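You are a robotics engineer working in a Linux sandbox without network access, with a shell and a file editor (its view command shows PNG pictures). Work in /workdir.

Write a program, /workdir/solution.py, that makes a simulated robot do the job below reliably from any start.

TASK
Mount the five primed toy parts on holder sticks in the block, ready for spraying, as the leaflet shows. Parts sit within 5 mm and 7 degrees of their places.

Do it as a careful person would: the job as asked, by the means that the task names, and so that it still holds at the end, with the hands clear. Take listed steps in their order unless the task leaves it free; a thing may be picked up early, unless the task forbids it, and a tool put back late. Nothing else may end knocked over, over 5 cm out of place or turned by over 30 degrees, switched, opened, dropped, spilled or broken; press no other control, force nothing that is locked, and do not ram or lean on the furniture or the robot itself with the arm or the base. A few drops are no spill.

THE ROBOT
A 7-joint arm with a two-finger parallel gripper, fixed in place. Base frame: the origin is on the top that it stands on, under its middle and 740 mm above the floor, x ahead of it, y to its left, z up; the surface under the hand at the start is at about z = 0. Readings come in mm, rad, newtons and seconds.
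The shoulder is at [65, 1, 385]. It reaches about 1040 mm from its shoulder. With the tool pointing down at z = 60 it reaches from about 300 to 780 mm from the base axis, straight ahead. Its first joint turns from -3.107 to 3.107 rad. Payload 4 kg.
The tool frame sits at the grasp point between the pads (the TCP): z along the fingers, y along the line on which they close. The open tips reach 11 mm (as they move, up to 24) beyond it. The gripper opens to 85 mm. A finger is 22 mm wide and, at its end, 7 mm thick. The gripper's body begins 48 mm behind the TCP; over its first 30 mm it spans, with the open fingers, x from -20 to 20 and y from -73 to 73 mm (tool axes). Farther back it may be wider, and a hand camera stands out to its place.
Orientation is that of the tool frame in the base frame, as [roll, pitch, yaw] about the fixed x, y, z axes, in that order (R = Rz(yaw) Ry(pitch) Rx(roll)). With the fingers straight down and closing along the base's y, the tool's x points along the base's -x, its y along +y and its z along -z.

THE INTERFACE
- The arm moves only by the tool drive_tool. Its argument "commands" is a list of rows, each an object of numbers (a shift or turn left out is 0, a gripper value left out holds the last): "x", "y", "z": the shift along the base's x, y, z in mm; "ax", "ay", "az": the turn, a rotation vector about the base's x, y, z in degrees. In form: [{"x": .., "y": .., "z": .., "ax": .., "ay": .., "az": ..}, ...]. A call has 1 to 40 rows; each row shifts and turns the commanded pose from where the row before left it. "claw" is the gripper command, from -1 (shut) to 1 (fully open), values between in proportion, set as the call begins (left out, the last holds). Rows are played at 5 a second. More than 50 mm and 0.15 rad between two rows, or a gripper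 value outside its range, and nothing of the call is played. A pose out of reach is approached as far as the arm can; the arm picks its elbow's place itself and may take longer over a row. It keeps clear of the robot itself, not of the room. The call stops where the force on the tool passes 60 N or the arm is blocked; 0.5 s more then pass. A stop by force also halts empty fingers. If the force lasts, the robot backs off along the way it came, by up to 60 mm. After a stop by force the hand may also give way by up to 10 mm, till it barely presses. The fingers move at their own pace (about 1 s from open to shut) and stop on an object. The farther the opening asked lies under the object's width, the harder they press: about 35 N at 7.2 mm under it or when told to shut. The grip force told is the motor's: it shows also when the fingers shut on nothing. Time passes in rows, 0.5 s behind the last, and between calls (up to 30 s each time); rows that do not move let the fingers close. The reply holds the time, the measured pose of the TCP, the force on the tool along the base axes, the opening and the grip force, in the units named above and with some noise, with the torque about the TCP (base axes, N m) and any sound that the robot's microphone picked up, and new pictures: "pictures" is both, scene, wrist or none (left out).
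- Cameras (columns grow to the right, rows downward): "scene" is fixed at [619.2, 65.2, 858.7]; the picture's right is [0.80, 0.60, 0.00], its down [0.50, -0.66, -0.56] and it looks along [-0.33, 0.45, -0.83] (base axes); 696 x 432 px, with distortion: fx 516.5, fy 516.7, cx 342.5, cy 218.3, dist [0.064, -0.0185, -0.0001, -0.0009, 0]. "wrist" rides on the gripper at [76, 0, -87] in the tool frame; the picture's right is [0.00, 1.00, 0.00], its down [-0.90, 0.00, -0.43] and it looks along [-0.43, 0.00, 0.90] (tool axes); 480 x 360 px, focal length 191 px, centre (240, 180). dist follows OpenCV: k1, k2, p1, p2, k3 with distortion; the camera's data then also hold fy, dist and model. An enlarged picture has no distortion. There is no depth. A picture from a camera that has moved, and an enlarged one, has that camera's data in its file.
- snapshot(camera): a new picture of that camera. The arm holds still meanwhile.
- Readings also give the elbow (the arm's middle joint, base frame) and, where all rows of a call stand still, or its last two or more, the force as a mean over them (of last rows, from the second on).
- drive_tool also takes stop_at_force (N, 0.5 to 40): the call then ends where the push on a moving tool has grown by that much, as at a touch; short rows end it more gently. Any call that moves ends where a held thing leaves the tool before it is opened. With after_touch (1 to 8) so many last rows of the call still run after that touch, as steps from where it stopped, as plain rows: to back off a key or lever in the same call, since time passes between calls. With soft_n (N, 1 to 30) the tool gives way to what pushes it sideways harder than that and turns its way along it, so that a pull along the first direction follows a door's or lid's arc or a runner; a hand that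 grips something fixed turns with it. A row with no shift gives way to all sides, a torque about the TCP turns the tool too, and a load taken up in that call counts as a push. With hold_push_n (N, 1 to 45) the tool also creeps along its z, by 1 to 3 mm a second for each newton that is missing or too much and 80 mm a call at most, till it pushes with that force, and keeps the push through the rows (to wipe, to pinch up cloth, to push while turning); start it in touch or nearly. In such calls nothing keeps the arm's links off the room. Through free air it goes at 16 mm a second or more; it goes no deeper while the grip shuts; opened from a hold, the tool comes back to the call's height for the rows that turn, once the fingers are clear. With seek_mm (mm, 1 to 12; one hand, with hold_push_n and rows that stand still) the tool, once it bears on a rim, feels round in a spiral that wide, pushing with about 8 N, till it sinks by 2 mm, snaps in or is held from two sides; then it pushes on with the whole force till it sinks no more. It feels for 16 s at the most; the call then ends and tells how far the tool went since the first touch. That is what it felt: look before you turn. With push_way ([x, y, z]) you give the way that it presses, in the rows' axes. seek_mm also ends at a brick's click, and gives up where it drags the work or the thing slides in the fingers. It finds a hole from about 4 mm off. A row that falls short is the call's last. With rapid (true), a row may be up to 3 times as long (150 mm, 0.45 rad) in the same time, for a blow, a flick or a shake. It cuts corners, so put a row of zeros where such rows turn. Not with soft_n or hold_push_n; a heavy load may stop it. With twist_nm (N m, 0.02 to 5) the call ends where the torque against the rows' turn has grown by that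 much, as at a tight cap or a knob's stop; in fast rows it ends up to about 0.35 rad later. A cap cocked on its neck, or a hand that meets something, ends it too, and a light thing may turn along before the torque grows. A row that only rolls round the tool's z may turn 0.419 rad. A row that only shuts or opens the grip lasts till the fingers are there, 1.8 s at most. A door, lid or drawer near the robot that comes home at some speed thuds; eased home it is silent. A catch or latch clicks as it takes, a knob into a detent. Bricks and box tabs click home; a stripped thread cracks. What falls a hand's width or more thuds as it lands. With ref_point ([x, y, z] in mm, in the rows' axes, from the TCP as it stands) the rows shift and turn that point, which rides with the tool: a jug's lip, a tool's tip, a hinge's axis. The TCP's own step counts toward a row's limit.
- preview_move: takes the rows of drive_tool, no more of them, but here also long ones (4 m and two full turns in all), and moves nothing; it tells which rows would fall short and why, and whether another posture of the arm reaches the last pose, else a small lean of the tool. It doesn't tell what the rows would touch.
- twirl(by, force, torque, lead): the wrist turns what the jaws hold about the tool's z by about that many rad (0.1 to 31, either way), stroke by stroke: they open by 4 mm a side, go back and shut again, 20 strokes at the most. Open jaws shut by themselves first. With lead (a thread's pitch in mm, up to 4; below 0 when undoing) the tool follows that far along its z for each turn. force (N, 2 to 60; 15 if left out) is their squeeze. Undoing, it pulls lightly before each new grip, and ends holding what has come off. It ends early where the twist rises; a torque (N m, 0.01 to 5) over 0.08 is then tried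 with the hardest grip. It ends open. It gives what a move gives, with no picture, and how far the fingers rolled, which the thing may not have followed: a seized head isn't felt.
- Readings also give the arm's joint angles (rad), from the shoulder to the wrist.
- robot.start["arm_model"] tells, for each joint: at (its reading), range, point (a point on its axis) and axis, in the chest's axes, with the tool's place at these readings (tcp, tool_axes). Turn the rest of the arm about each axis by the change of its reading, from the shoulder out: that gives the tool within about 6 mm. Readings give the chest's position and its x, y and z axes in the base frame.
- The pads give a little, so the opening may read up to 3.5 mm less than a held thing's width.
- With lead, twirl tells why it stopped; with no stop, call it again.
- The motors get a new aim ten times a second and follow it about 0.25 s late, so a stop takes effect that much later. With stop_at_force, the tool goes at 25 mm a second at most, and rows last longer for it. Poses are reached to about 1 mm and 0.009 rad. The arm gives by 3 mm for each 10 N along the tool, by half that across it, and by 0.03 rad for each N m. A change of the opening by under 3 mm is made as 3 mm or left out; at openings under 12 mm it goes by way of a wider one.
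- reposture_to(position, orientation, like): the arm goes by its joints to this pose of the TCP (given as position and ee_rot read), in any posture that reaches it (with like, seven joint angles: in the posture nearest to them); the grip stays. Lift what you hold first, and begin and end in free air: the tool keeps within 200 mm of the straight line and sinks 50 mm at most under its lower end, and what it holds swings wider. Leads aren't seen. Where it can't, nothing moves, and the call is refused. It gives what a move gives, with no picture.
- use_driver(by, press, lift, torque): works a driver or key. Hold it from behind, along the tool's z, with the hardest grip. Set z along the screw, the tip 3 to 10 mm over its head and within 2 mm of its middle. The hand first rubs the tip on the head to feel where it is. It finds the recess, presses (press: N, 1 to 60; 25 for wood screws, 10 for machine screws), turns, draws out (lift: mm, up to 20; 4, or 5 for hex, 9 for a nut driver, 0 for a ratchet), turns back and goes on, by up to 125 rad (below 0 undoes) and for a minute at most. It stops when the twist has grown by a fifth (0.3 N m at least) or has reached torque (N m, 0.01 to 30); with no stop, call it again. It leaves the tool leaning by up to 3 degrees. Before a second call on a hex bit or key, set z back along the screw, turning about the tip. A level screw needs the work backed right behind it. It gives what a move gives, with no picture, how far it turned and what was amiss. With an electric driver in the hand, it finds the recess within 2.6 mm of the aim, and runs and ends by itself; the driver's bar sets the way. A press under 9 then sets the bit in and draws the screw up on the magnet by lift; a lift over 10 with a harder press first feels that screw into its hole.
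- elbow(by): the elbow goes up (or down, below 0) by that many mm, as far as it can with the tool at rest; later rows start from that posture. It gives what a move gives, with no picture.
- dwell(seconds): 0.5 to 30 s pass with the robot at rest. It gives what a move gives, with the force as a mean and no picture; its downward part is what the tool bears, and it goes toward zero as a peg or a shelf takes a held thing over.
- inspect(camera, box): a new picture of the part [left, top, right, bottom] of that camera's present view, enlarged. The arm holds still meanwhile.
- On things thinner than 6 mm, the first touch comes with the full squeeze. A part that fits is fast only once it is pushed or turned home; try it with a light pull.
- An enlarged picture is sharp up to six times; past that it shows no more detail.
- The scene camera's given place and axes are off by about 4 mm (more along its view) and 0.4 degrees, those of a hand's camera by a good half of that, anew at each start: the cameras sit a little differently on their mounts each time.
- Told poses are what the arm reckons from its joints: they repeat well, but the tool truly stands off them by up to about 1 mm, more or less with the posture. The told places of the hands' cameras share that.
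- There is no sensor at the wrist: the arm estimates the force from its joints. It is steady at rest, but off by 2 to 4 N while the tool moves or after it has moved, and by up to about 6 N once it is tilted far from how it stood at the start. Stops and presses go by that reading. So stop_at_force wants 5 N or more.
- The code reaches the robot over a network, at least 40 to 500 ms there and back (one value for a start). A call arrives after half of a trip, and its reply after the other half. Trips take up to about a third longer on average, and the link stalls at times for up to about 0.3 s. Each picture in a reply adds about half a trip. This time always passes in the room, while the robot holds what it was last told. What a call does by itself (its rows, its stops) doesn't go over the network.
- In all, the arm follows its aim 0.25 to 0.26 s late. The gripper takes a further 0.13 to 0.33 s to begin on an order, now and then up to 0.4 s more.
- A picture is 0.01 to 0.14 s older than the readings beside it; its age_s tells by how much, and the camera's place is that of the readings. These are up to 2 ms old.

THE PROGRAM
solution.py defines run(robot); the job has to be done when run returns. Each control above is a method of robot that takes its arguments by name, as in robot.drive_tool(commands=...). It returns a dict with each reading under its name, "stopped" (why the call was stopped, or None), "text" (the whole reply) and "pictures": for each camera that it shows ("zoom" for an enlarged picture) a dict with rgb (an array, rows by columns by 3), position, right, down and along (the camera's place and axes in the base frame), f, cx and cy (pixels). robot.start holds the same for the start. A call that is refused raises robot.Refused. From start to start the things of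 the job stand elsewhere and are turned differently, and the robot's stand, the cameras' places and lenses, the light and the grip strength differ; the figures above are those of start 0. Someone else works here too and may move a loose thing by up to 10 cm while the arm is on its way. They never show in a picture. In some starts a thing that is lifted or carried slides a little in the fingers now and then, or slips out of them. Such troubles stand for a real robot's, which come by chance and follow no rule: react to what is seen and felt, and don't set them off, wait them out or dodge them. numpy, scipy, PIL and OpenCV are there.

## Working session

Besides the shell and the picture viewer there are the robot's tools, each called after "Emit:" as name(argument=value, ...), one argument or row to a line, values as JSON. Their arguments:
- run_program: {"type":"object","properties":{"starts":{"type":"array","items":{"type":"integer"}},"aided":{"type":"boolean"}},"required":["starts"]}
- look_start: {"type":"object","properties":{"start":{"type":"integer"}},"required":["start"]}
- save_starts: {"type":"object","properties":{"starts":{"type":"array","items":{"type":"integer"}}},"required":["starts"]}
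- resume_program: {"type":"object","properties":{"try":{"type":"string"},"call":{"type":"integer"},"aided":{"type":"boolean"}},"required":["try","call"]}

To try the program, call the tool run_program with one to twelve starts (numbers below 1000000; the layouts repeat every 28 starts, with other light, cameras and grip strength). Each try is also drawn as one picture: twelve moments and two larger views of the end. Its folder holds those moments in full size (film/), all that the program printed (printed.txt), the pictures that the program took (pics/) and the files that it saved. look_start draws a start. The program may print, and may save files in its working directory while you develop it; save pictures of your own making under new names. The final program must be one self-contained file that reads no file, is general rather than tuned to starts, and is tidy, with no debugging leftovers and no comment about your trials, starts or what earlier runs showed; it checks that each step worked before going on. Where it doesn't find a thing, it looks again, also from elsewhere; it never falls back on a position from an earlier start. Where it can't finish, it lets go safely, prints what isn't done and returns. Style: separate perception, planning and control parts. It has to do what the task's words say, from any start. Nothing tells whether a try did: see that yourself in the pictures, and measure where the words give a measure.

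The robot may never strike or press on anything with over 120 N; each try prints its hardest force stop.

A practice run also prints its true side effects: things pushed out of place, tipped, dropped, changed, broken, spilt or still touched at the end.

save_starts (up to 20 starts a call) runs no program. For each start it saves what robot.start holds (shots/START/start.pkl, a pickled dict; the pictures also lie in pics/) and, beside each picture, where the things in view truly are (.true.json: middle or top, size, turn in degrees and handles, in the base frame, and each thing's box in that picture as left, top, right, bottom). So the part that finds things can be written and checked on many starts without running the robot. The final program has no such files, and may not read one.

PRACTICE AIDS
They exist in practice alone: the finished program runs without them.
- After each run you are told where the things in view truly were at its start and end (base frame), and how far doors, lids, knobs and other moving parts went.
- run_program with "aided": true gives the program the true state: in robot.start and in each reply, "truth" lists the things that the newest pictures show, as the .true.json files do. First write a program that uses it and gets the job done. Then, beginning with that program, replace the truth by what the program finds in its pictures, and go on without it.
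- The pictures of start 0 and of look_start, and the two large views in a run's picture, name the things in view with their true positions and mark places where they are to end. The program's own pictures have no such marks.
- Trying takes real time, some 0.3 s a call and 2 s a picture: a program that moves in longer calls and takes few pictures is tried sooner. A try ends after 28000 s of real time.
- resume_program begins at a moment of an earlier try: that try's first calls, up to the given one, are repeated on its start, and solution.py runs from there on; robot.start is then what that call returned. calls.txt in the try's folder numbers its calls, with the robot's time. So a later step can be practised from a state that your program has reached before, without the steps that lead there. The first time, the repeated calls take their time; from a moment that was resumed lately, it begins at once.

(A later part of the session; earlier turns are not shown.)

```bash
cd /workdir; cat > st.py <<'EOF'
import cv2,numpy as np,sys,glob
d=sys.argv[1]; ims=[cv2.imread(glob.glob(f'/workdir/runs/{d}/o{int(n):03d}_*.jpg')[0]) for n in sys.argv[3:]]
w=max(i.shape[1] for i in ims)
cv2.imwrite(f'/workdir/my/{sys.argv[2]}.png',np.vstack([cv2.copyMakeBorder(i,0,0,0,w-i.shape[1],0) for i in ims]))
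EOF
python3 st.py 025_start64 a 21 23 25; python3 st.py 025_start54 b 51 69; python3 st.py 025_start64 c 36
```

```text
(no output)
```

View /workdir/my/a.png

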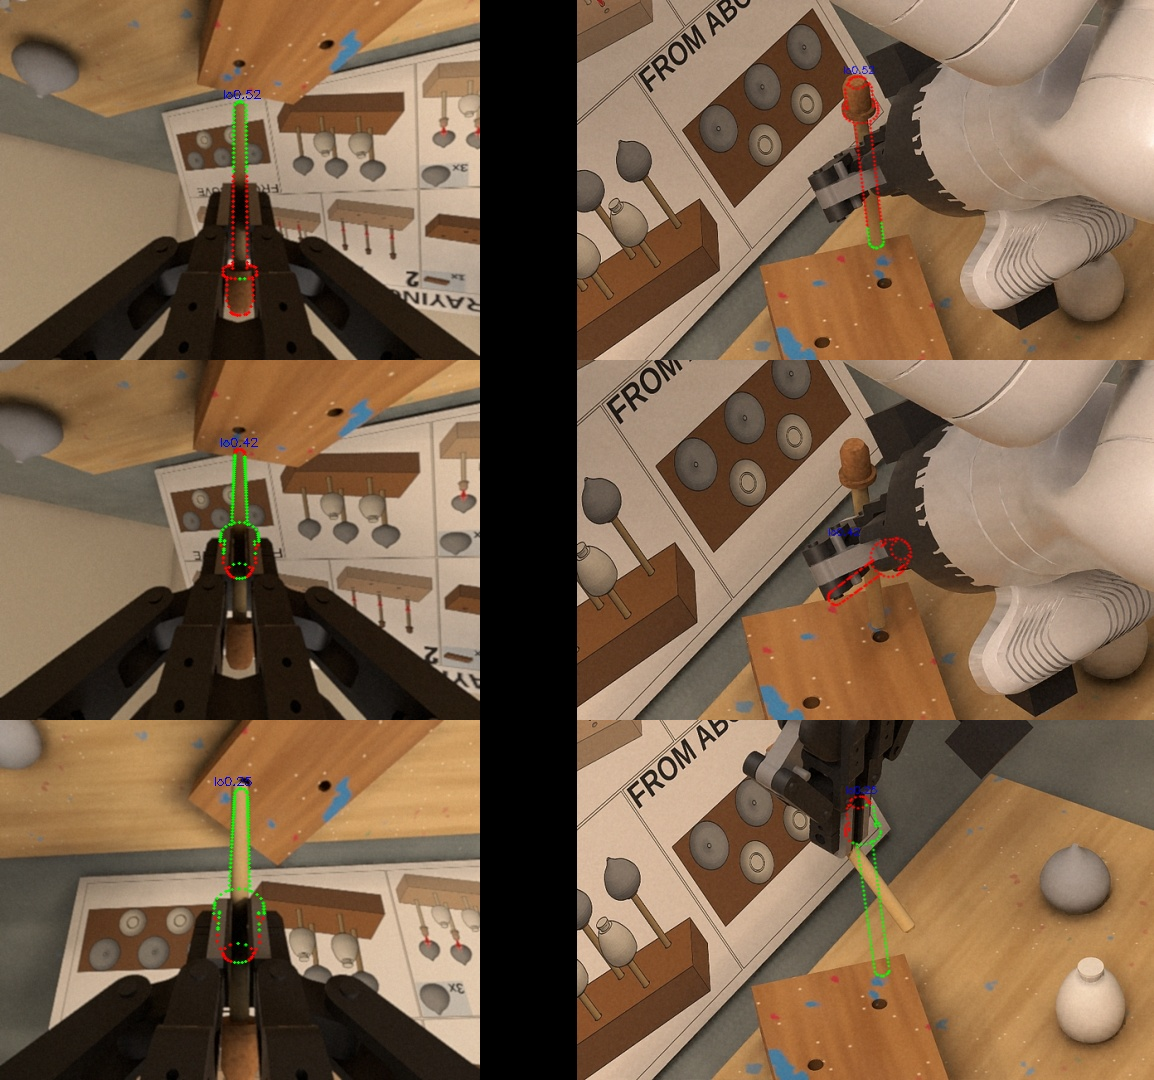

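View /workdir/my/b.png

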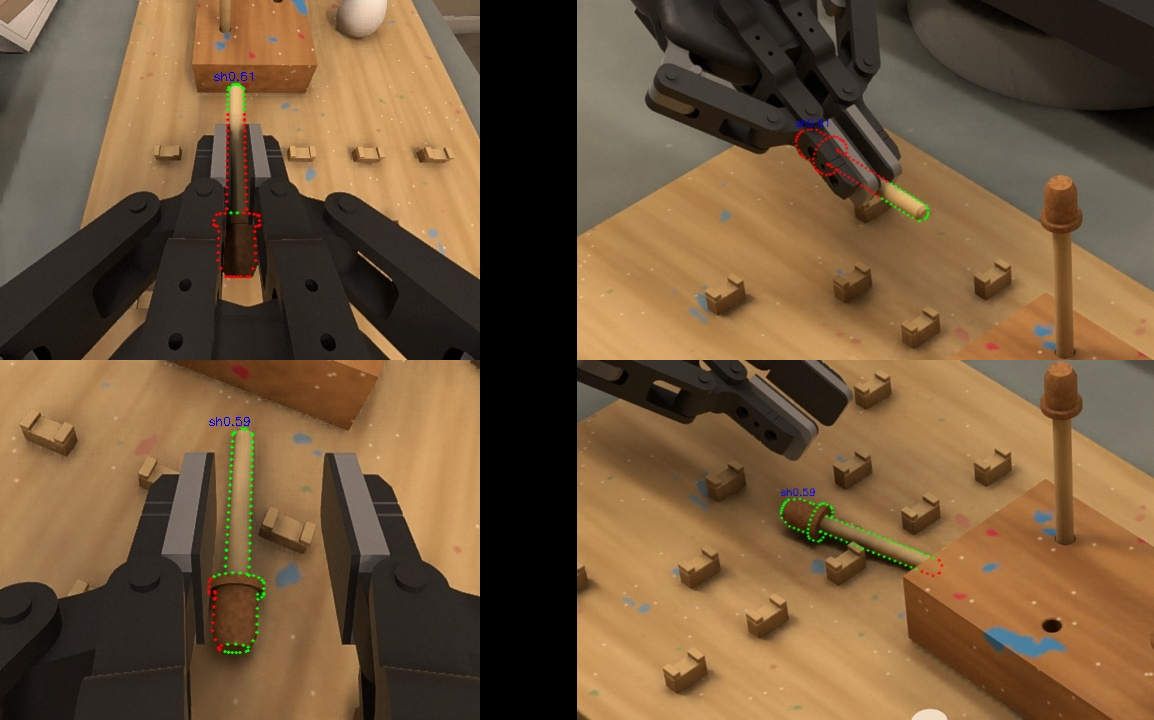

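View /workdir/my/c.png

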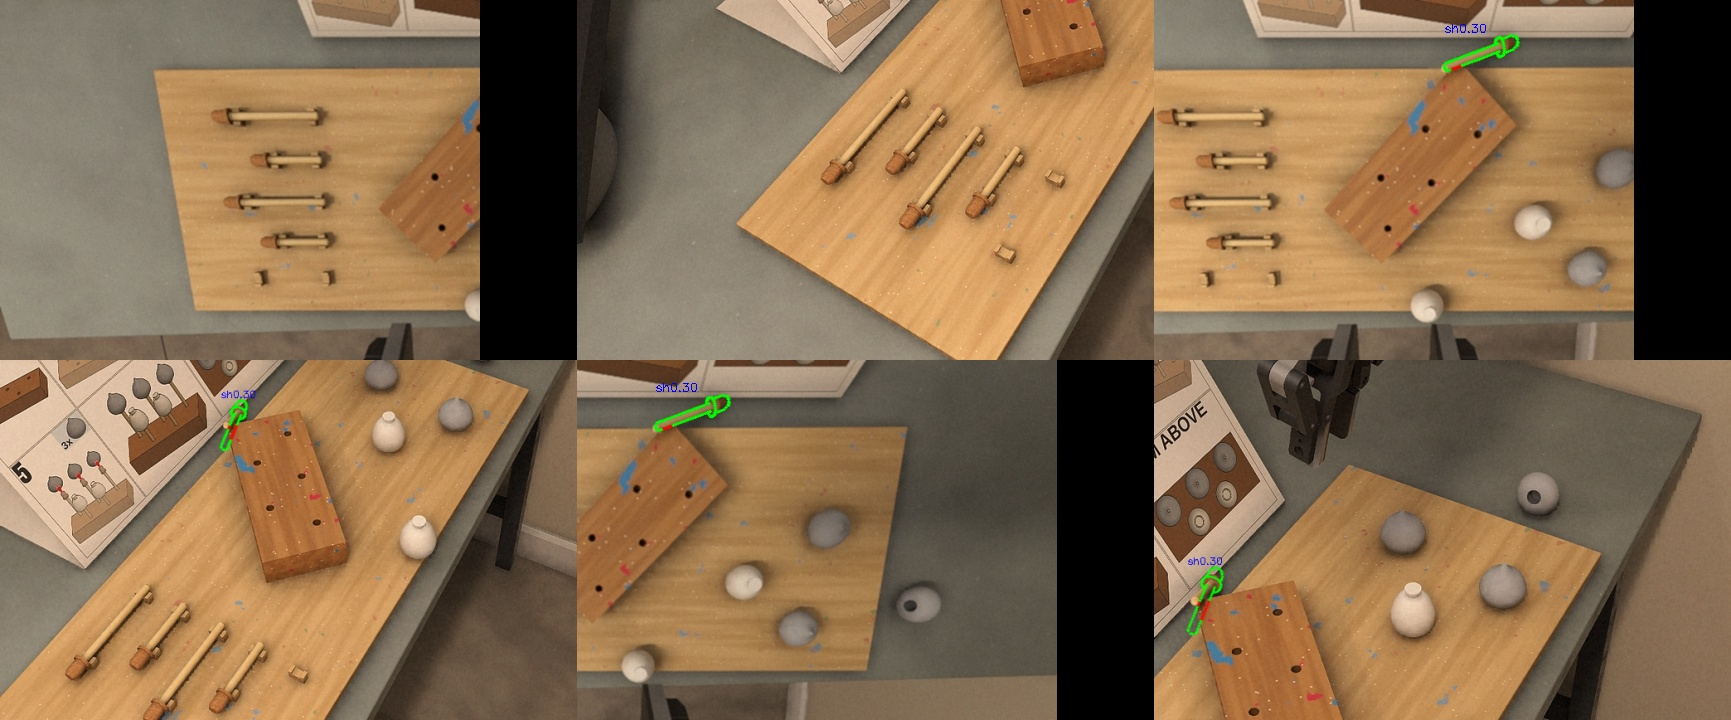

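```bash
cd /workdir/runs/025_start62; n=$(grep -n "fetch head" log.txt | sed -n 3p | cut -d: -f1); tail -n +$n log.txt | grep -v "follow body\|book body" | cut -c1-210 | head -75
```

```text
  543 fetch head
  543    #358 drive_tool t452 [458.8, 9.9, 219.6] open 58.8 F [1.6, 0.3, -1.1]  
  545   travel cost 0.6 tilt 30 [ 0.71  1.24 -0.03  0.92  0.    1.52 -0.06]
  547     follow head@[430.6 334.   20.1]t36.9m0.65s1.5 moved [ 0.8 -0.6  1.7] 1.0deg per view [[0.62, 1.0], [0.7, 0.47]] o099_follow
  549     identify_part head@[430.3 334.2  19.8]t40.2m0.57s1.5  o100_identify_part
  555    #370 drive_tool t466 [434.3, 339.7, 30.4] open 42.8 F [1.6, -0.3, -0.2]  
  559     find_held head@[430.8 333.9  85.9]t34.8m0.59s1.1 moved [0.6 0.2 1.6] 5.6deg per view [[0.5, 0.74], [0.77, 0.32]] o101_find_held
  559 mount 2 
  565   travel cost 0.5 tilt 3 [ 0.23  0.37  0.04  2.15  0.02  0.58 -0.2 ]
  569     find_held head@[400.3  65.6 200.1]t0.9m0.51s1.1 moved [-0.4  0.3 -0.4] 1.0deg per view [[0.48, 0.72], [0.58, 0.38]] o102_find_held
  569     joint head@[400.1  65.6 199.7]t1.1m0.53s1.1 d[-0.2  0.1 -0.4]0.3 | block@[467.   31.1  51.5]t0.3m0.70s0.4 d[ 0.1 -0.1  0. ]0.1 | scene d[0.  0.3 0.1]0.0 | long @[402.6  63.2 102.3]t0.7m0.54s1.6 d[-0.2
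  573     find_held head@[403.2  62.5 171.8]t0.5m0.54s1.1 moved [-0.  -0.   0.4] 0.1deg per view [[0.5, 0.71], [0.62, 0.35]] o104_find_held
  573     joint head@[403.1  62.5 171.3]t0.5m0.57s1.1 d[ 0.1  0.1 -0.5]0.8 | block@[466.9  30.9  51.5]t0.3m0.71s0.4 d[-0.1 -0.2 -0. ]0.0 | scene d[-0.2  0.4  0.1]0.0 | long @[402.6  63.  102.3]t0.7m0.60s1.0 d[ 
  580    #386 drive_tool t484 [406.7, 63.9, 176.1] open 41.5 F [2.4, -0.4, -0.3] stopped in row 7: the force on the tool changed by as much as was aske 
  580   push False foot-seat [ 5.5 -0.2 17.9] F [2.4, -0.4, -0.3]
  587     find_held head@[402.8  62.5 173.1]t0.3m0.56s1.0 moved [-0.2 -0.2  0.9] 0.1deg per view [[0.5, 0.68], [0.71, 0.32]] o106_find_held
  587     joint head@[402.6  62.3 172.8]t0.7m0.55s1.0 d[-0.3 -0.2 -0.3]0.4 | block@[466.9  30.7  51.5]t0.3m0.71s0.4 d[ 0.  -0.1  0. ]0.1 | scene d[-0.4  0.3  0.1]0.0 | long @[401.4  63.  102.5]t0.0m0.57s1.1 d[-
  594    #394 drive_tool t492 [404.8, 64.6, 176.3] open 41.5 F [2.4, -0.5, 0.6] stopped in row 7: the force on the tool changed by as much as was aske 
  594   push False foot-seat [ 3.5  0.2 18.7] F [2.4, -0.5, 0.6]
  600     find_held head@[402.4  63.4 172. ]t3.3m0.50s1.1 moved [0.2 0.4 0.5] 3.4deg per view [[0.46, 0.68], [0.59, 0.39]] o108_find_held
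  600     joint head@[402.2  63.5 171.7]t3.2m0.53s1.1 d[-0.1  0.1 -0.3]0.3 | block@[467.   31.   51.5]t0.3m0.72s0.4 d[ 0.1  0.3 -0. ]0.1 | scene d[-0.1  0.3  0.1]0.0 | long @[401.7  63.4 102.5]t0.2m0.59s1.0 d[ 
  607    #401 drive_tool t499 [407.3, 63.3, 176.5] open 41.5 F [2.7, 1.6, -0.8] stopped in row 7: the force on the tool changed by as much as was aske 
  607   push False foot-seat [ 6.2 -0.4 19.1] F [2.7, 1.6, -0.8]
  612     find_held head@[401.6  63.5 170.9]t0.2m0.54s1.1 moved [ 0.2 -0.1 -0.3] 0.1deg per view [[0.48, 0.72], [0.64, 0.41]] o110_find_held
  612     joint head@[401.7  63.4 170.6]t0.7m0.55s1.1 d[-0.1 -0.1 -0.3]0.5 | block@[467.2  30.8  51.5]t0.3m0.71s0.4 d[ 0.2 -0.2  0.1]0.0 | scene d[-0.2  0.4  0. ]0.0 | long @[402.   63.2 102.6]t0.4m0.58s1.0 d[ 
  620    #409 drive_tool t508 [403.4, 65.1, 176.4] open 41.5 F [0.9, 0.3, -0.7] stopped in row 7: the force on the tool changed by as much as was aske 
  620   push False foot-seat [ 2.5  1.5 18.3] F [0.9, 0.3, -0.7]
  625     find_held head@[401.6  63.2 171.8]t0.0m0.58s1.1 moved [-0.3  0.2  0.4] 0.3deg per view [[0.54, 0.73], [0.64, 0.4]] o112_find_held
  625     joint head@[401.5  63.1 171.7]t0.2m0.57s1.1 d[-0.   0.  -0.1]0.1 | block@[466.9  31.1  51.6]t0.3m0.71s0.3 d[-0.4  0.3  0. ]0.1 | scene d[-0.1  0.1 -0. ]0.0 | long @[401.8  63.6 102.6]t0.4m0.58s1.0 d[-
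  631    #415 drive_tool t514 [405.1, 63.0, 176.7] open 41.5 F [-0.1, -0.7, 0.8] stopped in row 7: the force on the tool changed by as much as was aske 
  631   push False foot-seat [ 4.  -0.7 18.9] F [-0.1, -0.7, 0.8]
  634 PRINT Trouble: the head doesn't go onto its seat
  634 survey
  639   travel cost 0.3 tilt 12 [-0.16  0.15 -0.07  1.87 -0.19  0.99  0.99]
  643     follow head@[502.  -33.9 146.2]t0.3m0.65s2.0 moved [ 0.2 -0.6  0.5] 0.3deg per view [[0.63, 1.0], [0.67, 1.0]] o116_follow
  643   book head 0 True [ 0.2 -0.6  0.5] 0.3
  643     follow head@[452.8  15.7 146.7]t0.5m0.72s2.0 moved [1.3 0.4 1. ] 0.5deg per view [[0.74, 1.0], [0.69, 1.0]] o117_follow
  643   book head 1 True [1.3 0.4 1. ] 0.5
  643     follow long @[400.9  64.  102. ]t0.1m0.58s1.6 moved [-0.2  0.1  0.3] 0.1deg per view [[0.45, 0.8], [0.71, 0.79]] o118_follow
  643   book long stick 2 True [-0.2  0.1  0.3] 0.1
  644   stock [] [('long ', 0), ('long ', 1), ('short', 0), ('short', 1), ('body', 0), ('body', 1), ('head', 0), ('head', 1), ('long ', 2)]
  644 mount 2 
  651   travel cost 0.3 tilt 4 [ 0.14  0.42 -0.    2.05 -0.07  0.73  2.37]
  654     find_held head@[399.6  66.1 201.4]t17.2m0.54s0.9 moved [-1.5  0.8  0.9] 17.2deg per view [[0.45, 0.67], [0.76, 0.26]] o120_find_held
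  654     joint head@[399.9  65.9 200.7]t17.2m0.58s0.9 d[ 0.3 -0.1 -0.6]0.2 | block@[467.4  30.7  51.3]t0.3m0.66s0.6 d[ 0.7 -0.5 -0.2]0.1 | scene d[-0.2  0.8  0.2]0.0 | long @[401.9  63.4 102.3]t0.1m0.54s1.3 d[
  656 mount 2 
  659   travel cost 0.5 tilt 17 [-0.66  0.49 -0.76  2.19  0.07  0.52  2.54]
  662     find_held head@[393.7  66.8 204.7]t0.3m0.54s1.0 moved [-0.4  0.7  0.2] 0.2deg per view [[0.48, 0.72], [0.68, 0.31]] o122_find_held
  662     joint head@[394.   66.6 204.1]t0.4m0.57s1.0 d[ 0.2 -0.3 -0.5]0.2 | block@[467.1  30.6  51.3]t0.3m0.63s0.6 d[-0.3 -0.  -0. ]0.0 | scene d[-0.3  0.7  0.1]0.0 | long @[401.9  63.3 102.4]t0.1m0.54s1.3 d[-
  666     find_held head@[401.5  63.8 172.2]t0.4m0.71s1.0 moved [-0.5 -0.   0.4] 0.1deg per view [[0.67, 0.7], [0.8, 0.3]] o124_find_held
  666     joint head@[401.8  63.7 171.7]t0.2m0.71s1.0 d[ 0.3 -0.  -0.5]0.2 | block@[467.2  30.9  51.4]t0.3m0.65s0.6 d[0.1 0.3 0.1]0.0 | scene d[0.  0.6 0.1]0.0 | long @[402.1  63.5 102.6]t0.4m0.58s1.1 d[-0.2  0
  676   push True foot-seat [ 0.2 -0.  -0.1] F [3.4, 1.4, -0.7]
  678     find_held head@[401.7  63.5 146.4]t0.5m0.75s1.0 moved [-0.  -0.1  0.6] 0.4deg per view [[0.7, 0.66], [0.86, 0.32]] o126_find_held
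  682    #448 drive_tool t546 [401.3, 59.8, 157.1] open 58.5 F [3.3, 1.4, -0.5]  
  685     follow head@[402.4  64.7 146.3]t0.6m0.79s2.0 moved [0.9 1.1 0.9] 0.6deg per view [[0.75, 1.0], [0.83, 1.0]] o127_follow
  685   book head 2 True [0.9 1.1 0.9] 0.6
  685 survey
  685    #452 drive_tool t549 [398.6, 51.0, 216.7] open 58.5 F [2.2, 0.0, -0.2]  
  688   travel cost 0.5 tilt 12 [-0.13  0.15 -0.02  1.88 -0.2   0.99  1.01]
  691     follow head@[502.3 -34.3 146.2]t0.2m0.67s2.0 moved [ 0.6 -1.1  0.7] 0.2deg per view [[0.64, 1.0], [0.71, 1.0]] o130_follow
  691   book head 0 True [ 0.6 -1.1  0.7] 0.2
  691     follow head@[452.8  15.7 146.7]t0.4m0.74s2.0 moved [1.4 0.3 1.2] 0.4deg per view [[0.76, 1.0], [0.72, 1.0]] o131_follow
  691   book head 1 True [1.4 0.3 1.2] 0.4
  691     follow head@[403.   64.6 146.8]t0.6m0.79s2.0 moved [2.1 0.7 1.4] 0.6deg per view [[0.79, 1.0], [0.79, 1.0]] o132_follow
  691   book head 2 True [2.1 0.7 1.4] 0.6
  692   stock [] [('long ', 0), ('long ', 1), ('short', 0), ('short', 1), ('long ', 2), ('body', 0), ('body', 1), ('head', 0), ('head', 1), ('head', 2)]
  692 wind_up
  692 PRINT All five parts are mounted.
```

```bash
cd /workdir/runs/; grep -B4 -A22 "PRINT Trouble" 025_start28/log.txt | grep -v "book" | cut -c1-210; echo; grep -B14 -A30 "askew" 025_start29/log.txt | cut -c1-210
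```

```text
  519 fetch head
  521    #347 drive_tool t437 [200.3, 694.8, 94.1] open 58.1 F [0.9, 0.2, 0.3]  
  523   travel cost 0.1 tilt 10 [ 1.38  1.15 -0.    0.94  0.03  0.87 -0.13]
  523     gone? True head@[152.6 553.4  28.6]t0.0m0.45s5.0 [[0.0, 0.0], [0.25, 0.8]] o089_gone
  523 PRINT Trouble: a head isn't where it was
  523 survey
  524    #351 drive_tool t440 [198.1, 696.4, 94.0] open 58.1 F [0.6, 0.5, 0.2]  
  526   travel cost 0.4 tilt 12 [ 1.35  0.43  0.01  1.48  0.23  1.19 -1.44]
  529     follow body@[252.7 539.2 109.5]t0.3m0.75s1.9 moved [ 0.4 -1.2  0.9] 0.3deg per view [[0.78, 1.0], [0.62, 1.0]] o090_follow
  529     follow body@[252.9 469.9 109.5]t0.2m0.70s1.9 moved [-0.  -0.6  1. ] 0.2deg per view [[0.7, 1.0], [0.6, 1.0]] o091_follow
  529     follow head@[296.2 575.6 146.7]t0.3m0.77s2.0 moved [ 0.1 -0.2  1.1] 0.3deg per view [[0.83, 1.0], [0.7, 1.0]] o092_follow
  529     follow long @[297.2 505.3 102.4]t0.5m0.53s1.7 moved [ 0.5 -0.5  1. ] 0.5deg per view [[0.44, 0.84], [0.62, 0.83]] o093_follow
  529     follow long @[297.5 434.9 102.3]t0.5m0.61s1.6 moved [ 0.3 -0.9  0.9] 0.5deg per view [[0.59, 0.79], [0.63, 0.83]] o094_follow
  538     identify_part head@[201.5 697.7  28.7]t0.0m0.63s3.4  o096_identify_part
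  545     identify_part head@[152.2 554.2  28. ]t0.0m0.41s4.3  o097_identify_part
  545   stock ['head@[201.5 697.7  28.7]t0.0m0.63s3.4', 'head@[152.2 554.2  28. ]t0.0m0.41s4.3'] [('long ', 0), ('short', 0), ('short', 1), ('body', 0), ('body', 1), ('head', 0), ('long ', 1), ('long ', 2)]
  545 fetch head
  547    #363 drive_tool t456 [230.7, 462.1, 360.4] open 58.1 F [1.3, 2.1, 0.1]  
  548   travel cost 0.2 tilt 0 [ 1.41  0.95  0.    1.42  0.    0.77 -0.88]
  550     follow head@[152.7 553.3  28.8]t0.2m0.54s1.4 moved [ 0.5 -0.9  0.8] 0.2deg per view [[0.61, 1.0], [0.24, 0.66]] o098_follow
  551     identify_part head@[152.6 553.4  28.7]t0.0m0.54s1.5  o099_identify_part
  557    #374 drive_tool t468 [153.2, 554.0, 39.3] open 44.5 F [1.4, -0.4, 3.1]  

  697     follow head@[437.  574.5  28.3]t0.2m0.83s1.7 moved [-0.2  0.6 -0.2] 0.2deg per view [[0.81, 1.0], [0.86, 0.72]] o105_follow
  697     identify_part head@[437.  574.5  28.2]t0.0m0.82s1.7  o106_identify_part
  702    #389 drive_tool t665 [436.8, 574.7, 37.6] open 43.2 F [0.6, 0.3, -0.2]  
  708     find_held head@[435.8 574.3  92.7]t0.7m0.70s1.0 moved [-0.8  0.5 -0.7] 0.3deg per view [[0.63, 0.73], [0.87, 0.31]] o107_find_held
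  708 mount 1 
  713   travel cost 0.4 tilt 0 [ 0.86  0.73  0.01  1.45 -0.01  0.96  0.46]
  717     find_held head@[410.4 408.  201.1]t0.8m0.58s1.2 moved [0.2 0.8 0.1] 0.7deg per view [[0.53, 0.76], [0.66, 0.46]] o108_find_held
  717     joint head@[410.1 407.5 200.8]t0.6m0.65s1.3 d[-0.4 -0.4 -0.3]0.3 | block@[389.5 411.   52. ]t0.2m0.59s0.7 d[-0.1 -0.3  0.2]0.1 | scene d[-0.5  0.3  0. ]0.0 | long @[411.1 405.7 102.1]t0.3m0.57s1.6 d[-
  721     find_held head@[410.8 406.1 171.8]t0.3m0.68s1.1 moved [0.4 0.2 1.4] 0.1deg per view [[0.62, 0.72], [0.8, 0.41]] o110_find_held
  721     joint head@[410.7 405.8 171.6]t0.3m0.65s1.2 d[-0.2 -0.3 -0.2]0.0 | block@[389.7 411.1  51.9]t0.2m0.59s0.7 d[ 0.2  0.2 -0. ]0.0 | scene d[-0.3  0.3  0.1]0.0 | long @[411.3 405.8 102.1]t0.2m0.64s1.1 d[-
  729   push True foot-seat [-0.9 -0.3  0.2] F [0.4, 2.0, 1.2]
  732     find_held head@[410.4 406.  146.3]t0.3m0.75s1.1 moved [ 0.   0.2 -0.2] 0.3deg per view [[0.69, 0.7], [0.84, 0.42]] o112_find_held
  737    #410 drive_tool t694 [411.2, 406.0, 155.5] open 58.0 F [0.5, 1.8, 1.0]  
  740     follow head@[408.1 404.9 146.5]t1.0m0.67s2.0 moved [-3.1 -1.2  0.6] 1.0deg per view [[0.72, 1.0], [0.62, 1.0]] o113_follow
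  740 PRINT A head sits askew.
  740   book head 1 False [-3.1 -1.2  0.6] 1.0
  740 fetch head
  742    #414 drive_tool t699 [411.4, 405.5, 214.9] open 58.0 F [1.2, 0.4, -1.7]  
  743   travel cost 0.3 tilt 10 [ 0.89  0.84 -0.01  1.24  0.06  1.23  0.28]
  745     follow head@[408.3 404.8 146.6]t1.5m0.70s1.9 moved [ 0.2 -0.1  0.1] 0.4deg per view [[0.72, 1.0], [0.67, 0.89]] o114_follow
  752    #425 drive_tool t713 [408.7, 405.3, 154.7] open 44.0 F [1.4, 0.7, -1.1]  
  761     find_held head@[408.2 406.6 210.5]t1.2m0.67s1.3 moved [-0.1  0.4 -0.8] 0.6deg per view [[0.6, 0.75], [0.76, 0.58]] o115_find_held
  761 mount 1 
  763   travel cost 0.2 tilt 11 [ 0.88  0.85 -0.02  1.21  0.07  1.26  0.28]
  767     find_held head@[409.6 407.1 200.9]t0.4m0.59s1.4 moved [-0.2  0.1 -0.2] 0.2deg per view [[0.57, 0.82], [0.61, 0.59]] o116_find_held
  767     joint head@[409.4 406.7 200.7]t0.5m0.64s1.4 d[-0.3 -0.5 -0.2]0.1 | block@[389.6 411.   52. ]t0.2m0.56s0.8 d[-0.1 -0.1  0.1]0.0 | scene d[-0.4  0.3 -0.1]0.0 | long @[408.9 405.  102.1]t1.6m0.62s1.6 d[-
  771     find_held head@[408.  405.  171.5]t0.4m0.65s1.3 moved [0.4 0.2 0.7] 0.4deg per view [[0.58, 0.77], [0.74, 0.52]] o118_find_held
  771     joint head@[407.7 404.5 171.3]t0.1m0.67s1.3 d[-0.3 -0.5 -0.2]0.4 | block@[389.6 410.7  52.1]t0.2m0.60s0.7 d[-0.  -0.3  0.1]0.0 | scene d[-0.5  0.3  0.1]0.0 | long @[408.8 404.9 102. ]t1.9m0.66s1.3 d[ 
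  778   push True foot-seat [-0.2 -0.3  0.3] F [0.7, 0.9, -0.3]
  780     find_held head@[411.  405.8 147.1]t0.3m0.70s1.2 moved [0.1 0.5 0.2] 0.3deg per view [[0.66, 0.78], [0.78, 0.46]] o120_find_held
  791    #445 drive_tool t739 [413.0, 405.8, 155.5] open 58.4 F [1.2, 1.5, -0.9]  
  794     follow head@[411.7 406.2 146.5]t0.4m0.72s2.0 moved [0.7 0.4 0.5] 0.4deg per view [[0.71, 1.0], [0.73, 1.0]] o121_follow
  794   book head 1 True [0.7 0.4 0.5] 0.4
  794 fetch head
  795    #449 drive_tool t744 [417.6, 415.5, 214.7] open 58.4 F [2.0, -1.6, -1.5]  
  798   travel cost 1.0 tilt 50 [ 0.83  1.4  -0.05  0.76 -1.06  0.37  1.39]
  801     follow head@[567.1 744.8  27.9]t0.2m0.48s2.0 moved [-0.7  0.2 -0.1] 0.2deg per view [[0.54, 0.97], [0.42, 1.0]] o122_follow
  801     identify_part head@[567.  744.8  27.9]t0.0m0.48s2.0  o123_identify_part
  808    #461 drive_tool t763 [565.3, 739.5, 33.7] open 43.2 F [-0.1, 1.9, 3.8]  
  814     find_held head@[566.3 745.1  94.1]t0.9m0.48s0.7 moved [-1.  -0.4  1.4] 0.9deg per view [[0.45, 0.68], [0.23, 0.06]] o124_find_held
  814 mount 2 
  821   travel cost 1.3 tilt 50 [ 0.24  0.8  -0.04  1.83 -1.03  1.03  2.52]
  824     find_held head@[394.2 339.8 199.3]t0.6m0.72s0.8 moved [-0.8  0.9 -1.7] 0.6deg per view [[0.72, 0.78], [0.0, 0.0]] o125_find_held
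  824     joint head@[394.2 339.8 199. ]t0.7m0.73s0.8 d[-0.1  0.  -0.2]0.2 | block@[389.7 411.   52. ]t0.2m0.58s0.8 d[ 0.1  0.3 -0.1]0.1 | scene d[-0.1  0.2  0.2]0.0 | long @[395.6 337.6 102.6]t0.2m0.70s0.5 d[ 
  829     find_held head@[395.2 337.6 171.9]t0.3m0.72s0.7 moved [ 0.3 -0.1 -0.5] 0.1deg per view [[0.72, 0.7], [0.0, 0.0]] o127_find_held
```

```bash
cd /workdir; wc -l src/*.py; ls; cat src/1_model.py
```

```text
  302 src/1_model.py
  549 src/2_perception.py
  416 src/3_planning.py
   92 src/4_control.py
  420 src/5_job.py
 1779 total
__pycache__
build.py
cam.py
collect.py
dev.py
e1.py
e2.py
ed.py
exp1.py
exp2.py
mont.py
my
pics
prof.py
runs
shots
sol.py
solution.py
src
st.py
start0
t1.py
t2.py
t3.py
t4.py
t5.py
t6.py
t7.py
t8.py
t9.py
toff.py
viz.py
wrapper.py
xkin.py
xlib.py
"""Mounts five primed toy parts on holder sticks in the block, in the leaflet's order.

The parts of this file: geometry (what the things look like), perception (where they are), planning (how the arm
gets there), control (moving it) and the job itself. Lengths are in mm, poses are 4 x 4 matrices in the base frame.
"""
from collections import Counter
from dataclasses import dataclass, field
from functools import lru_cache
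from itertools import product

import cv2
import numpy as np
from scipy.sparse.csgraph import dijkstra
from scipy.spatial import KDTree
from scipy.spatial.transform import Rotation

# ======================================================================================================================
# Geometry
# ======================================================================================================================

UP = np.array([0.0, 0.0, 1.0])


def unit(v):
    return v / np.maximum(np.linalg.norm(v, axis=-1, keepdims=True), 1e-9)


def dot(a, b):
    return np.einsum("...i,...i->...", a, b)


def turn(vector):
    """Rotation matrices of rotation vectors."""
    vector = np.array(vector, float)
    return Rotation.from_rotvec(vector.reshape(-1, 3)).as_matrix().reshape(vector.shape[:-1] + (3, 3))


def yawed(angle):
    return turn(np.multiply.outer(angle, UP))


def pitched(angle):
    return turn(np.multiply.outer(angle, [0.0, 1.0, 0.0]))


def aligning(a, b):
    """The smallest rotation that takes direction a to direction b."""
    axis = np.cross(a, b) + 1e-7 * np.cross(a, [0.6, 0.8, 0.0])
    return turn(unit(axis) * np.arccos(np.clip(dot(a, b), -1, 1))[..., None])


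def degrees_between(a, b):
    return np.degrees(np.arccos(np.clip(dot(a, b), -1, 1)))


def pose_of(place=(0, 0, 0), rotation=np.eye(3)):
    place, rotation = np.asarray(place, float), np.asarray(rotation, float)
    pose = np.zeros(np.broadcast_shapes(place.shape[:-1], rotation.shape[:-2]) + (4, 4))
    pose[..., :3, :3], pose[..., :3, 3], pose[..., 3, 3] = rotation, place, 1
    return pose


def place_of(pose):
    return pose[..., :3, 3]


def axis_of(pose):
    return pose[..., :3, 2]


def yaw_of(pose):
    return np.arctan2(pose[1, 0], pose[0, 0])


def shifted(pose, by):
    return pose_of(place_of(pose) + by, pose[..., :3, :3])


def inverse(pose):
    back = np.swapaxes(pose[..., :3, :3], -1, -2)
    return pose_of(-np.einsum("...ij,...j->...i", back, place_of(pose)), back)


def carried(pose, points):
    """Points (n, 3) of a frame in the frame's parent, for one pose or a stack of them."""
    return np.asarray(points) @ np.swapaxes(pose[..., :3, :3], -1, -2) + place_of(pose)[..., None, :]


def pose_error(pose, target):
    """The shift and the rotation vector that lead from one pose to another."""
    return place_of(target) - place_of(pose), Rotation.from_matrix(target[:3, :3] @ pose[:3, :3].T).as_rotvec()


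@dataclass
class Box:
    frame: np.ndarray
    low: tuple
    high: tuple

    def moved(self, pose):
        return Box(pose @ self.frame, self.low, self.high)

    def grown(self, by):
        return Box(self.frame, np.subtract(self.low, by), np.add(self.high, by))

    def distance(self, points):
        """Signed distance of points from the box."""
        local = (points - place_of(self.frame)) @ self.frame[:3, :3]
        beyond = np.maximum(self.low - local, local - self.high)
        return np.linalg.norm(np.maximum(beyond, 0), axis=-1) + np.minimum(beyond.max(-1), 0)

    def nearest_point(self, point):
        return carried(self.frame, np.clip(carried(inverse(self.frame), [point]), self.low, self.high))[0]

    def entry(self, origin, rays):
        """How far along each ray the box begins; infinite where the ray misses it."""
        start = (origin - place_of(self.frame)) @ self.frame[:3, :3]
        rays = rays @ self.frame[:3, :3] + 1e-9
        a, b = (self.low - start) / rays, (self.high - start) / rays
        near, far = np.minimum(a, b).max(-1), np.maximum(a, b).min(-1)
        return np.where((near < far) & (near > 0), near, np.inf)

    def rim_points(self, pitch):
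        """Points along the twelve edges."""
        ticks = [np.linspace(a, b, int((b - a) / pitch) + 2) for a, b in zip(self.low, self.high)]
        points = np.array(list(product(*ticks)))
        on_faces = (np.isclose(points, self.low) | np.isclose(points, self.high)).sum(1)
        return carried(self.frame, points[on_faces >= 2])


def box(x, y, z, frame=np.eye(4)):
    return Box(frame, *np.array([sorted(x), sorted(y), sorted(z)], float).T)


class Lathe:
    """A turned thing. Its frame lies in the middle of its foot, with z along its axis."""

    def __init__(self, name, profile, marks, waist, balls, lying_tilt):
        self.name = name
        self.profile = np.array(profile, float)  # (radius, height), from the foot to the top
        self.marks = marks  # circles that show on an end face: (radius, height, the way the face looks)
        self.waist = waist  # the height at which it is gripped or rests when it lies
        self.balls = np.array(balls, float)  # (height, radius) of balls that cover it
        self.lying_tilt = np.radians(lying_tilt)
        self.length = self.profile[-1, 1]
        self.width = 2 * self.radius_at(waist)
        self.unmarked = Lathe(name, profile, [], waist, balls, lying_tilt) if marks else self

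    def radius_at(self, height):
        return np.interp(height, self.profile[:, 1], self.profile[:, 0], left=0, right=0)

    def depth_under(self, axis):
        """How far the thing reaches below its frame when its axis points that way."""
        rise = axis[..., 2:]
        return (self.profile[:, 0] * np.sqrt(np.maximum(1 - rise ** 2, 0)) - self.profile[:, 1] * rise).max(-1)


def holder_stick(name, length):
    rod = length - 20
    profile = [(2.3, 0), (4, 2), (4, rod), (9, rod), (9, rod + 3), (7, rod + 3), (7, rod + 15), (4.7, length)]
    balls = [(h, 4.3) for h in np.arange(3, rod, 4)] + [(rod + 2, 9.2), (rod + 8, 7.5), (rod + 14, 7.5)]
    return Lathe(name, profile, [(4.7, length, 1)], rod - 25, balls, 90 - np.degrees(5 / rod))


LONG = holder_stick("long stick", 120)
SHORT = holder_stick("short stick", 82)
HEAD = Lathe(
    "head",
    [(12.5, 0), (15.0, 1.3), (17.2, 3), (19.1, 5), (20.3, 7), (21.2, 9), (21.9, 11), (22.3, 13), (22.5, 16), (21.8, 19),
     (20.5, 22), (19.0, 25), (17.0, 28), (14.3, 31), (11.8, 33), (9.4, 35), (7.2, 37), (4.6, 40), (2.1, 44)],
    [(7.3, 0, -1), (2.1, 44, 1)], 16, [(18, 22.5), (36, 9)], 112)
BODY = Lathe(
    "body",
    [(13.0, 0), (15.8, 1.7), (18.0, 4), (19.4, 7), (20.0, 10), (20.4, 14), (20.45, 18), (19.85, 22), (18.8, 26),
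     (17.5, 30), (15.8, 34), (13.3, 38), (10.5, 41), (7.3, 43), (5.9, 44), (5.9, 45), (7.5, 48), (7.5, 49)],
    [(7.3, 0, -1), (7.5, 49, 1)], 17, [(16, 20.5), (28, 18), (44, 9)], 105)
BALL = Lathe("ball", [(21.5 * np.sin(a), 21.5 - 21.5 * np.cos(a)) for a in np.linspace(0.1, 3.04, 14)], [], 21.5, [], 0)
STICKS, PARTS = (LONG, SHORT), (HEAD, BODY)
KIT = {LONG: 3, SHORT: 2, BODY: 2, HEAD: 3}  # how many of each, in the leaflet's order
HOLDER = {LONG: LONG, SHORT: SHORT, HEAD: LONG, BODY: SHORT}
CORK_LENGTH = 17


class Slab:
    """A thing with flat faces, given by a box in its frame, and the holes in the box's top."""
    waist = 0.0

    def __init__(self, name, solid, holes=(), top_only=False):
        self.name, self.solid, self.holes, self.top_only = name, solid, np.array(holes, float), top_only


BOARD_TOP = 12.0
SADDLES = [(x, y + side, 7.5) for y, stick in zip((-96, -48, 0, 48, 96), (LONG, SHORT, LONG, SHORT, LONG))
           for x in (-160.5, -124.5 - stick.length) for side in (-6, 6)]  # on the board, as balls
SADDLE_RADIUS = 5.5
HOLE_RADIUS, HOLE_DEPTH = 4.4, 25.0
HOLES = {LONG: [(-70, 22, 0), (0, 22, 0), (70, 22, 0)], SHORT: [(-35, -22, 0), (35, -22, 0)]}
BOARD = Slab("board", box((-340, 340), (-145, 145), (-BOARD_TOP, 0)))
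BLOCK = Slab("block", box((-105, 105), (-45, 45), (-40, 0)), HOLES[LONG] + HOLES[SHORT])
BLOCK_TOP = BOARD_TOP + 40
LEAFLET = Slab("leaflet", box((-210, 210), (0, 297), (-110, 0), pose_of((0, 0, 4), turn([np.radians(60), 0, 0]))),
               top_only=True)
WALL = box((580, 2000), (-2000, 2000), (-100, 2000))  # in the board's frame: no room is counted on past the far end
OVER_BOARD = box((-310, 310), (-110, 110), (0, 2000))  # in the board's frame: what slips here lands on the board
TABLE = box((-3000, 3000), (-3000, 3000), (-100, 0))
UNDER_PART_HEIGHT = box((-3000, 3000), (-3000, 3000), (-100, 60))
UNDER_LEAFLET_HEIGHT = box((-3000, 3000), (-3000, 3000), (-100, 270))
STAND = [box((-100, 130), (-130, 230), (0, 108)), box((-120, -25), (125, 225), (0, 1200))]
ARM_BASE = box((8, 112), (-52, 52), (0, 450))


@dataclass(eq=False)
class Thing:
    kind: object
    pose: np.ndarray
    match: float = 0.0  # how well the pictures bear out its outline
    shown: float = 0.0  # how many whole views of it they add up to

    @property
    def middle(self):
        return place_of(self.pose) + axis_of(self.pose) * self.kind.waist

    @property
    def evidence(self):
        return self.shown * (self.match - 0.2)

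    @property
    def solid(self):
        return self.kind.solid.moved(self.pose)

    def balls(self):
        return np.c_[place_of(self.pose) + np.outer(self.kind.balls[:, 0], axis_of(self.pose)), self.kind.balls[:, 1]]


def balls_of(things):
    return np.vstack([np.zeros((0, 4))] + [thing.balls() for thing in things])


def overlaps(thing, others):
    """Whether much of a thing lies where others are."""
    own, rest = thing.balls()[:, None], balls_of(others)
    gaps = np.linalg.norm(own[..., :3] - rest[:, :3], axis=-1) / (own[..., 3] + rest[:, 3])
    return (gaps < (1.1 if thing.kind in STICKS else 0.6)).any(1).mean() > 0.45


@dataclass
class World:
    """What is known of the workplace. The board's x points from its rack to its far end, once the rack is known."""
    board: Thing
    leaflet: Thing = None
    block: Thing = None
    rack_known: bool = False
    loose: list = field(default_factory=list)
    mounted: dict = field(default_factory=dict)  # (kind, number of the hole) -> thing

    @property
    def things(self):
        return self.loose + list(self.mounted.values())

    def seat(self, kind, hole):
        """Where the foot of a thing belongs."""
        stick = HOLDER[kind]
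        rise = 0 if kind is stick else stick.length - CORK_LENGTH
        return carried(self.block.pose, HOLES[stick])[hole] + UP * (rise - HOLE_DEPTH)

    def free_holes(self, kind):
        """The holes that are ready for a thing of that kind, the farthest from the robot first."""
        holes = [hole for hole in range(KIT[kind])
                 if (kind, hole) not in self.mounted and (kind in STICKS or (HOLDER[kind], hole) in self.mounted)]
        return sorted(holes, key=lambda hole: -np.linalg.norm(self.seat(kind, hole)[:2]))

    def floor_at(self, points):
        """The height of the board under or close by points, else that of the table."""
        return np.where(self.board.solid.distance(points * [1, 1, 0] + UP * BOARD_TOP / 2) < 7, BOARD_TOP, 0.0)


def finger_reach(opening):
    """How far the finger tips stand beyond the TCP."""
    return np.interp(opening, [0, 25, 40, 55, 70, 85], [24.5, 24.3, 23.0, 20.5, 16.5, 11.0])


def hand_boxes(opening, closing_to=None):
    """The fingers and the rest of the hand as boxes in the tool frame."""
    inner, tip = opening / 2, finger_reach(opening)
    end = tip if closing_to is None else finger_reach(closing_to)
    widest = max(66, inner + 31)
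    fingers, rest = [], [
        box((-20, 20), (-42, 42), (-100, -48)), box((-38, 38), (-38, 38), (-310, -98)),
        box((-56, -30), (-25, 25), (-121, -84)), box((30, 76), (-50, 50), (-170, -138))]
    for side in (-1, 1):
        fingers += [box((-11, 11), (side * inner, side * (inner + 7)), (tip - 38, end)),
                    box((-11, 11), (side * (inner + 7), side * (inner + 14)), (tip - 38, end - 6))]
        rest += [box((-14, 14), (side * inner, side * (inner + 31)), (tip - 58, tip - 38)),
                 box((-20, 20), (side * 8, side * (inner + 12)), (-80, tip - 58)),
                 box((-14, 14), (side * 20, side * (widest + inner + 31) / 2), (-50, tip - 58)),
                 box((-14, 14), (side * 20, side * widest), (-95, -50))]
    return fingers, rest


HAND_CAMERA_BOX = box((30, 97), (-14, 14), (-126, -84))
HAND_CAMERA = pose_of((76, 0, -87), np.array([[0, 1, 0], [-0.9026, 0, -0.4305], [-0.4305, 0, 0.9026]]).T)
SIGHT_PAST_FINGERS = HAND_CAMERA @ pose_of(rotation=turn([np.radians(13), 0, 0]))
```

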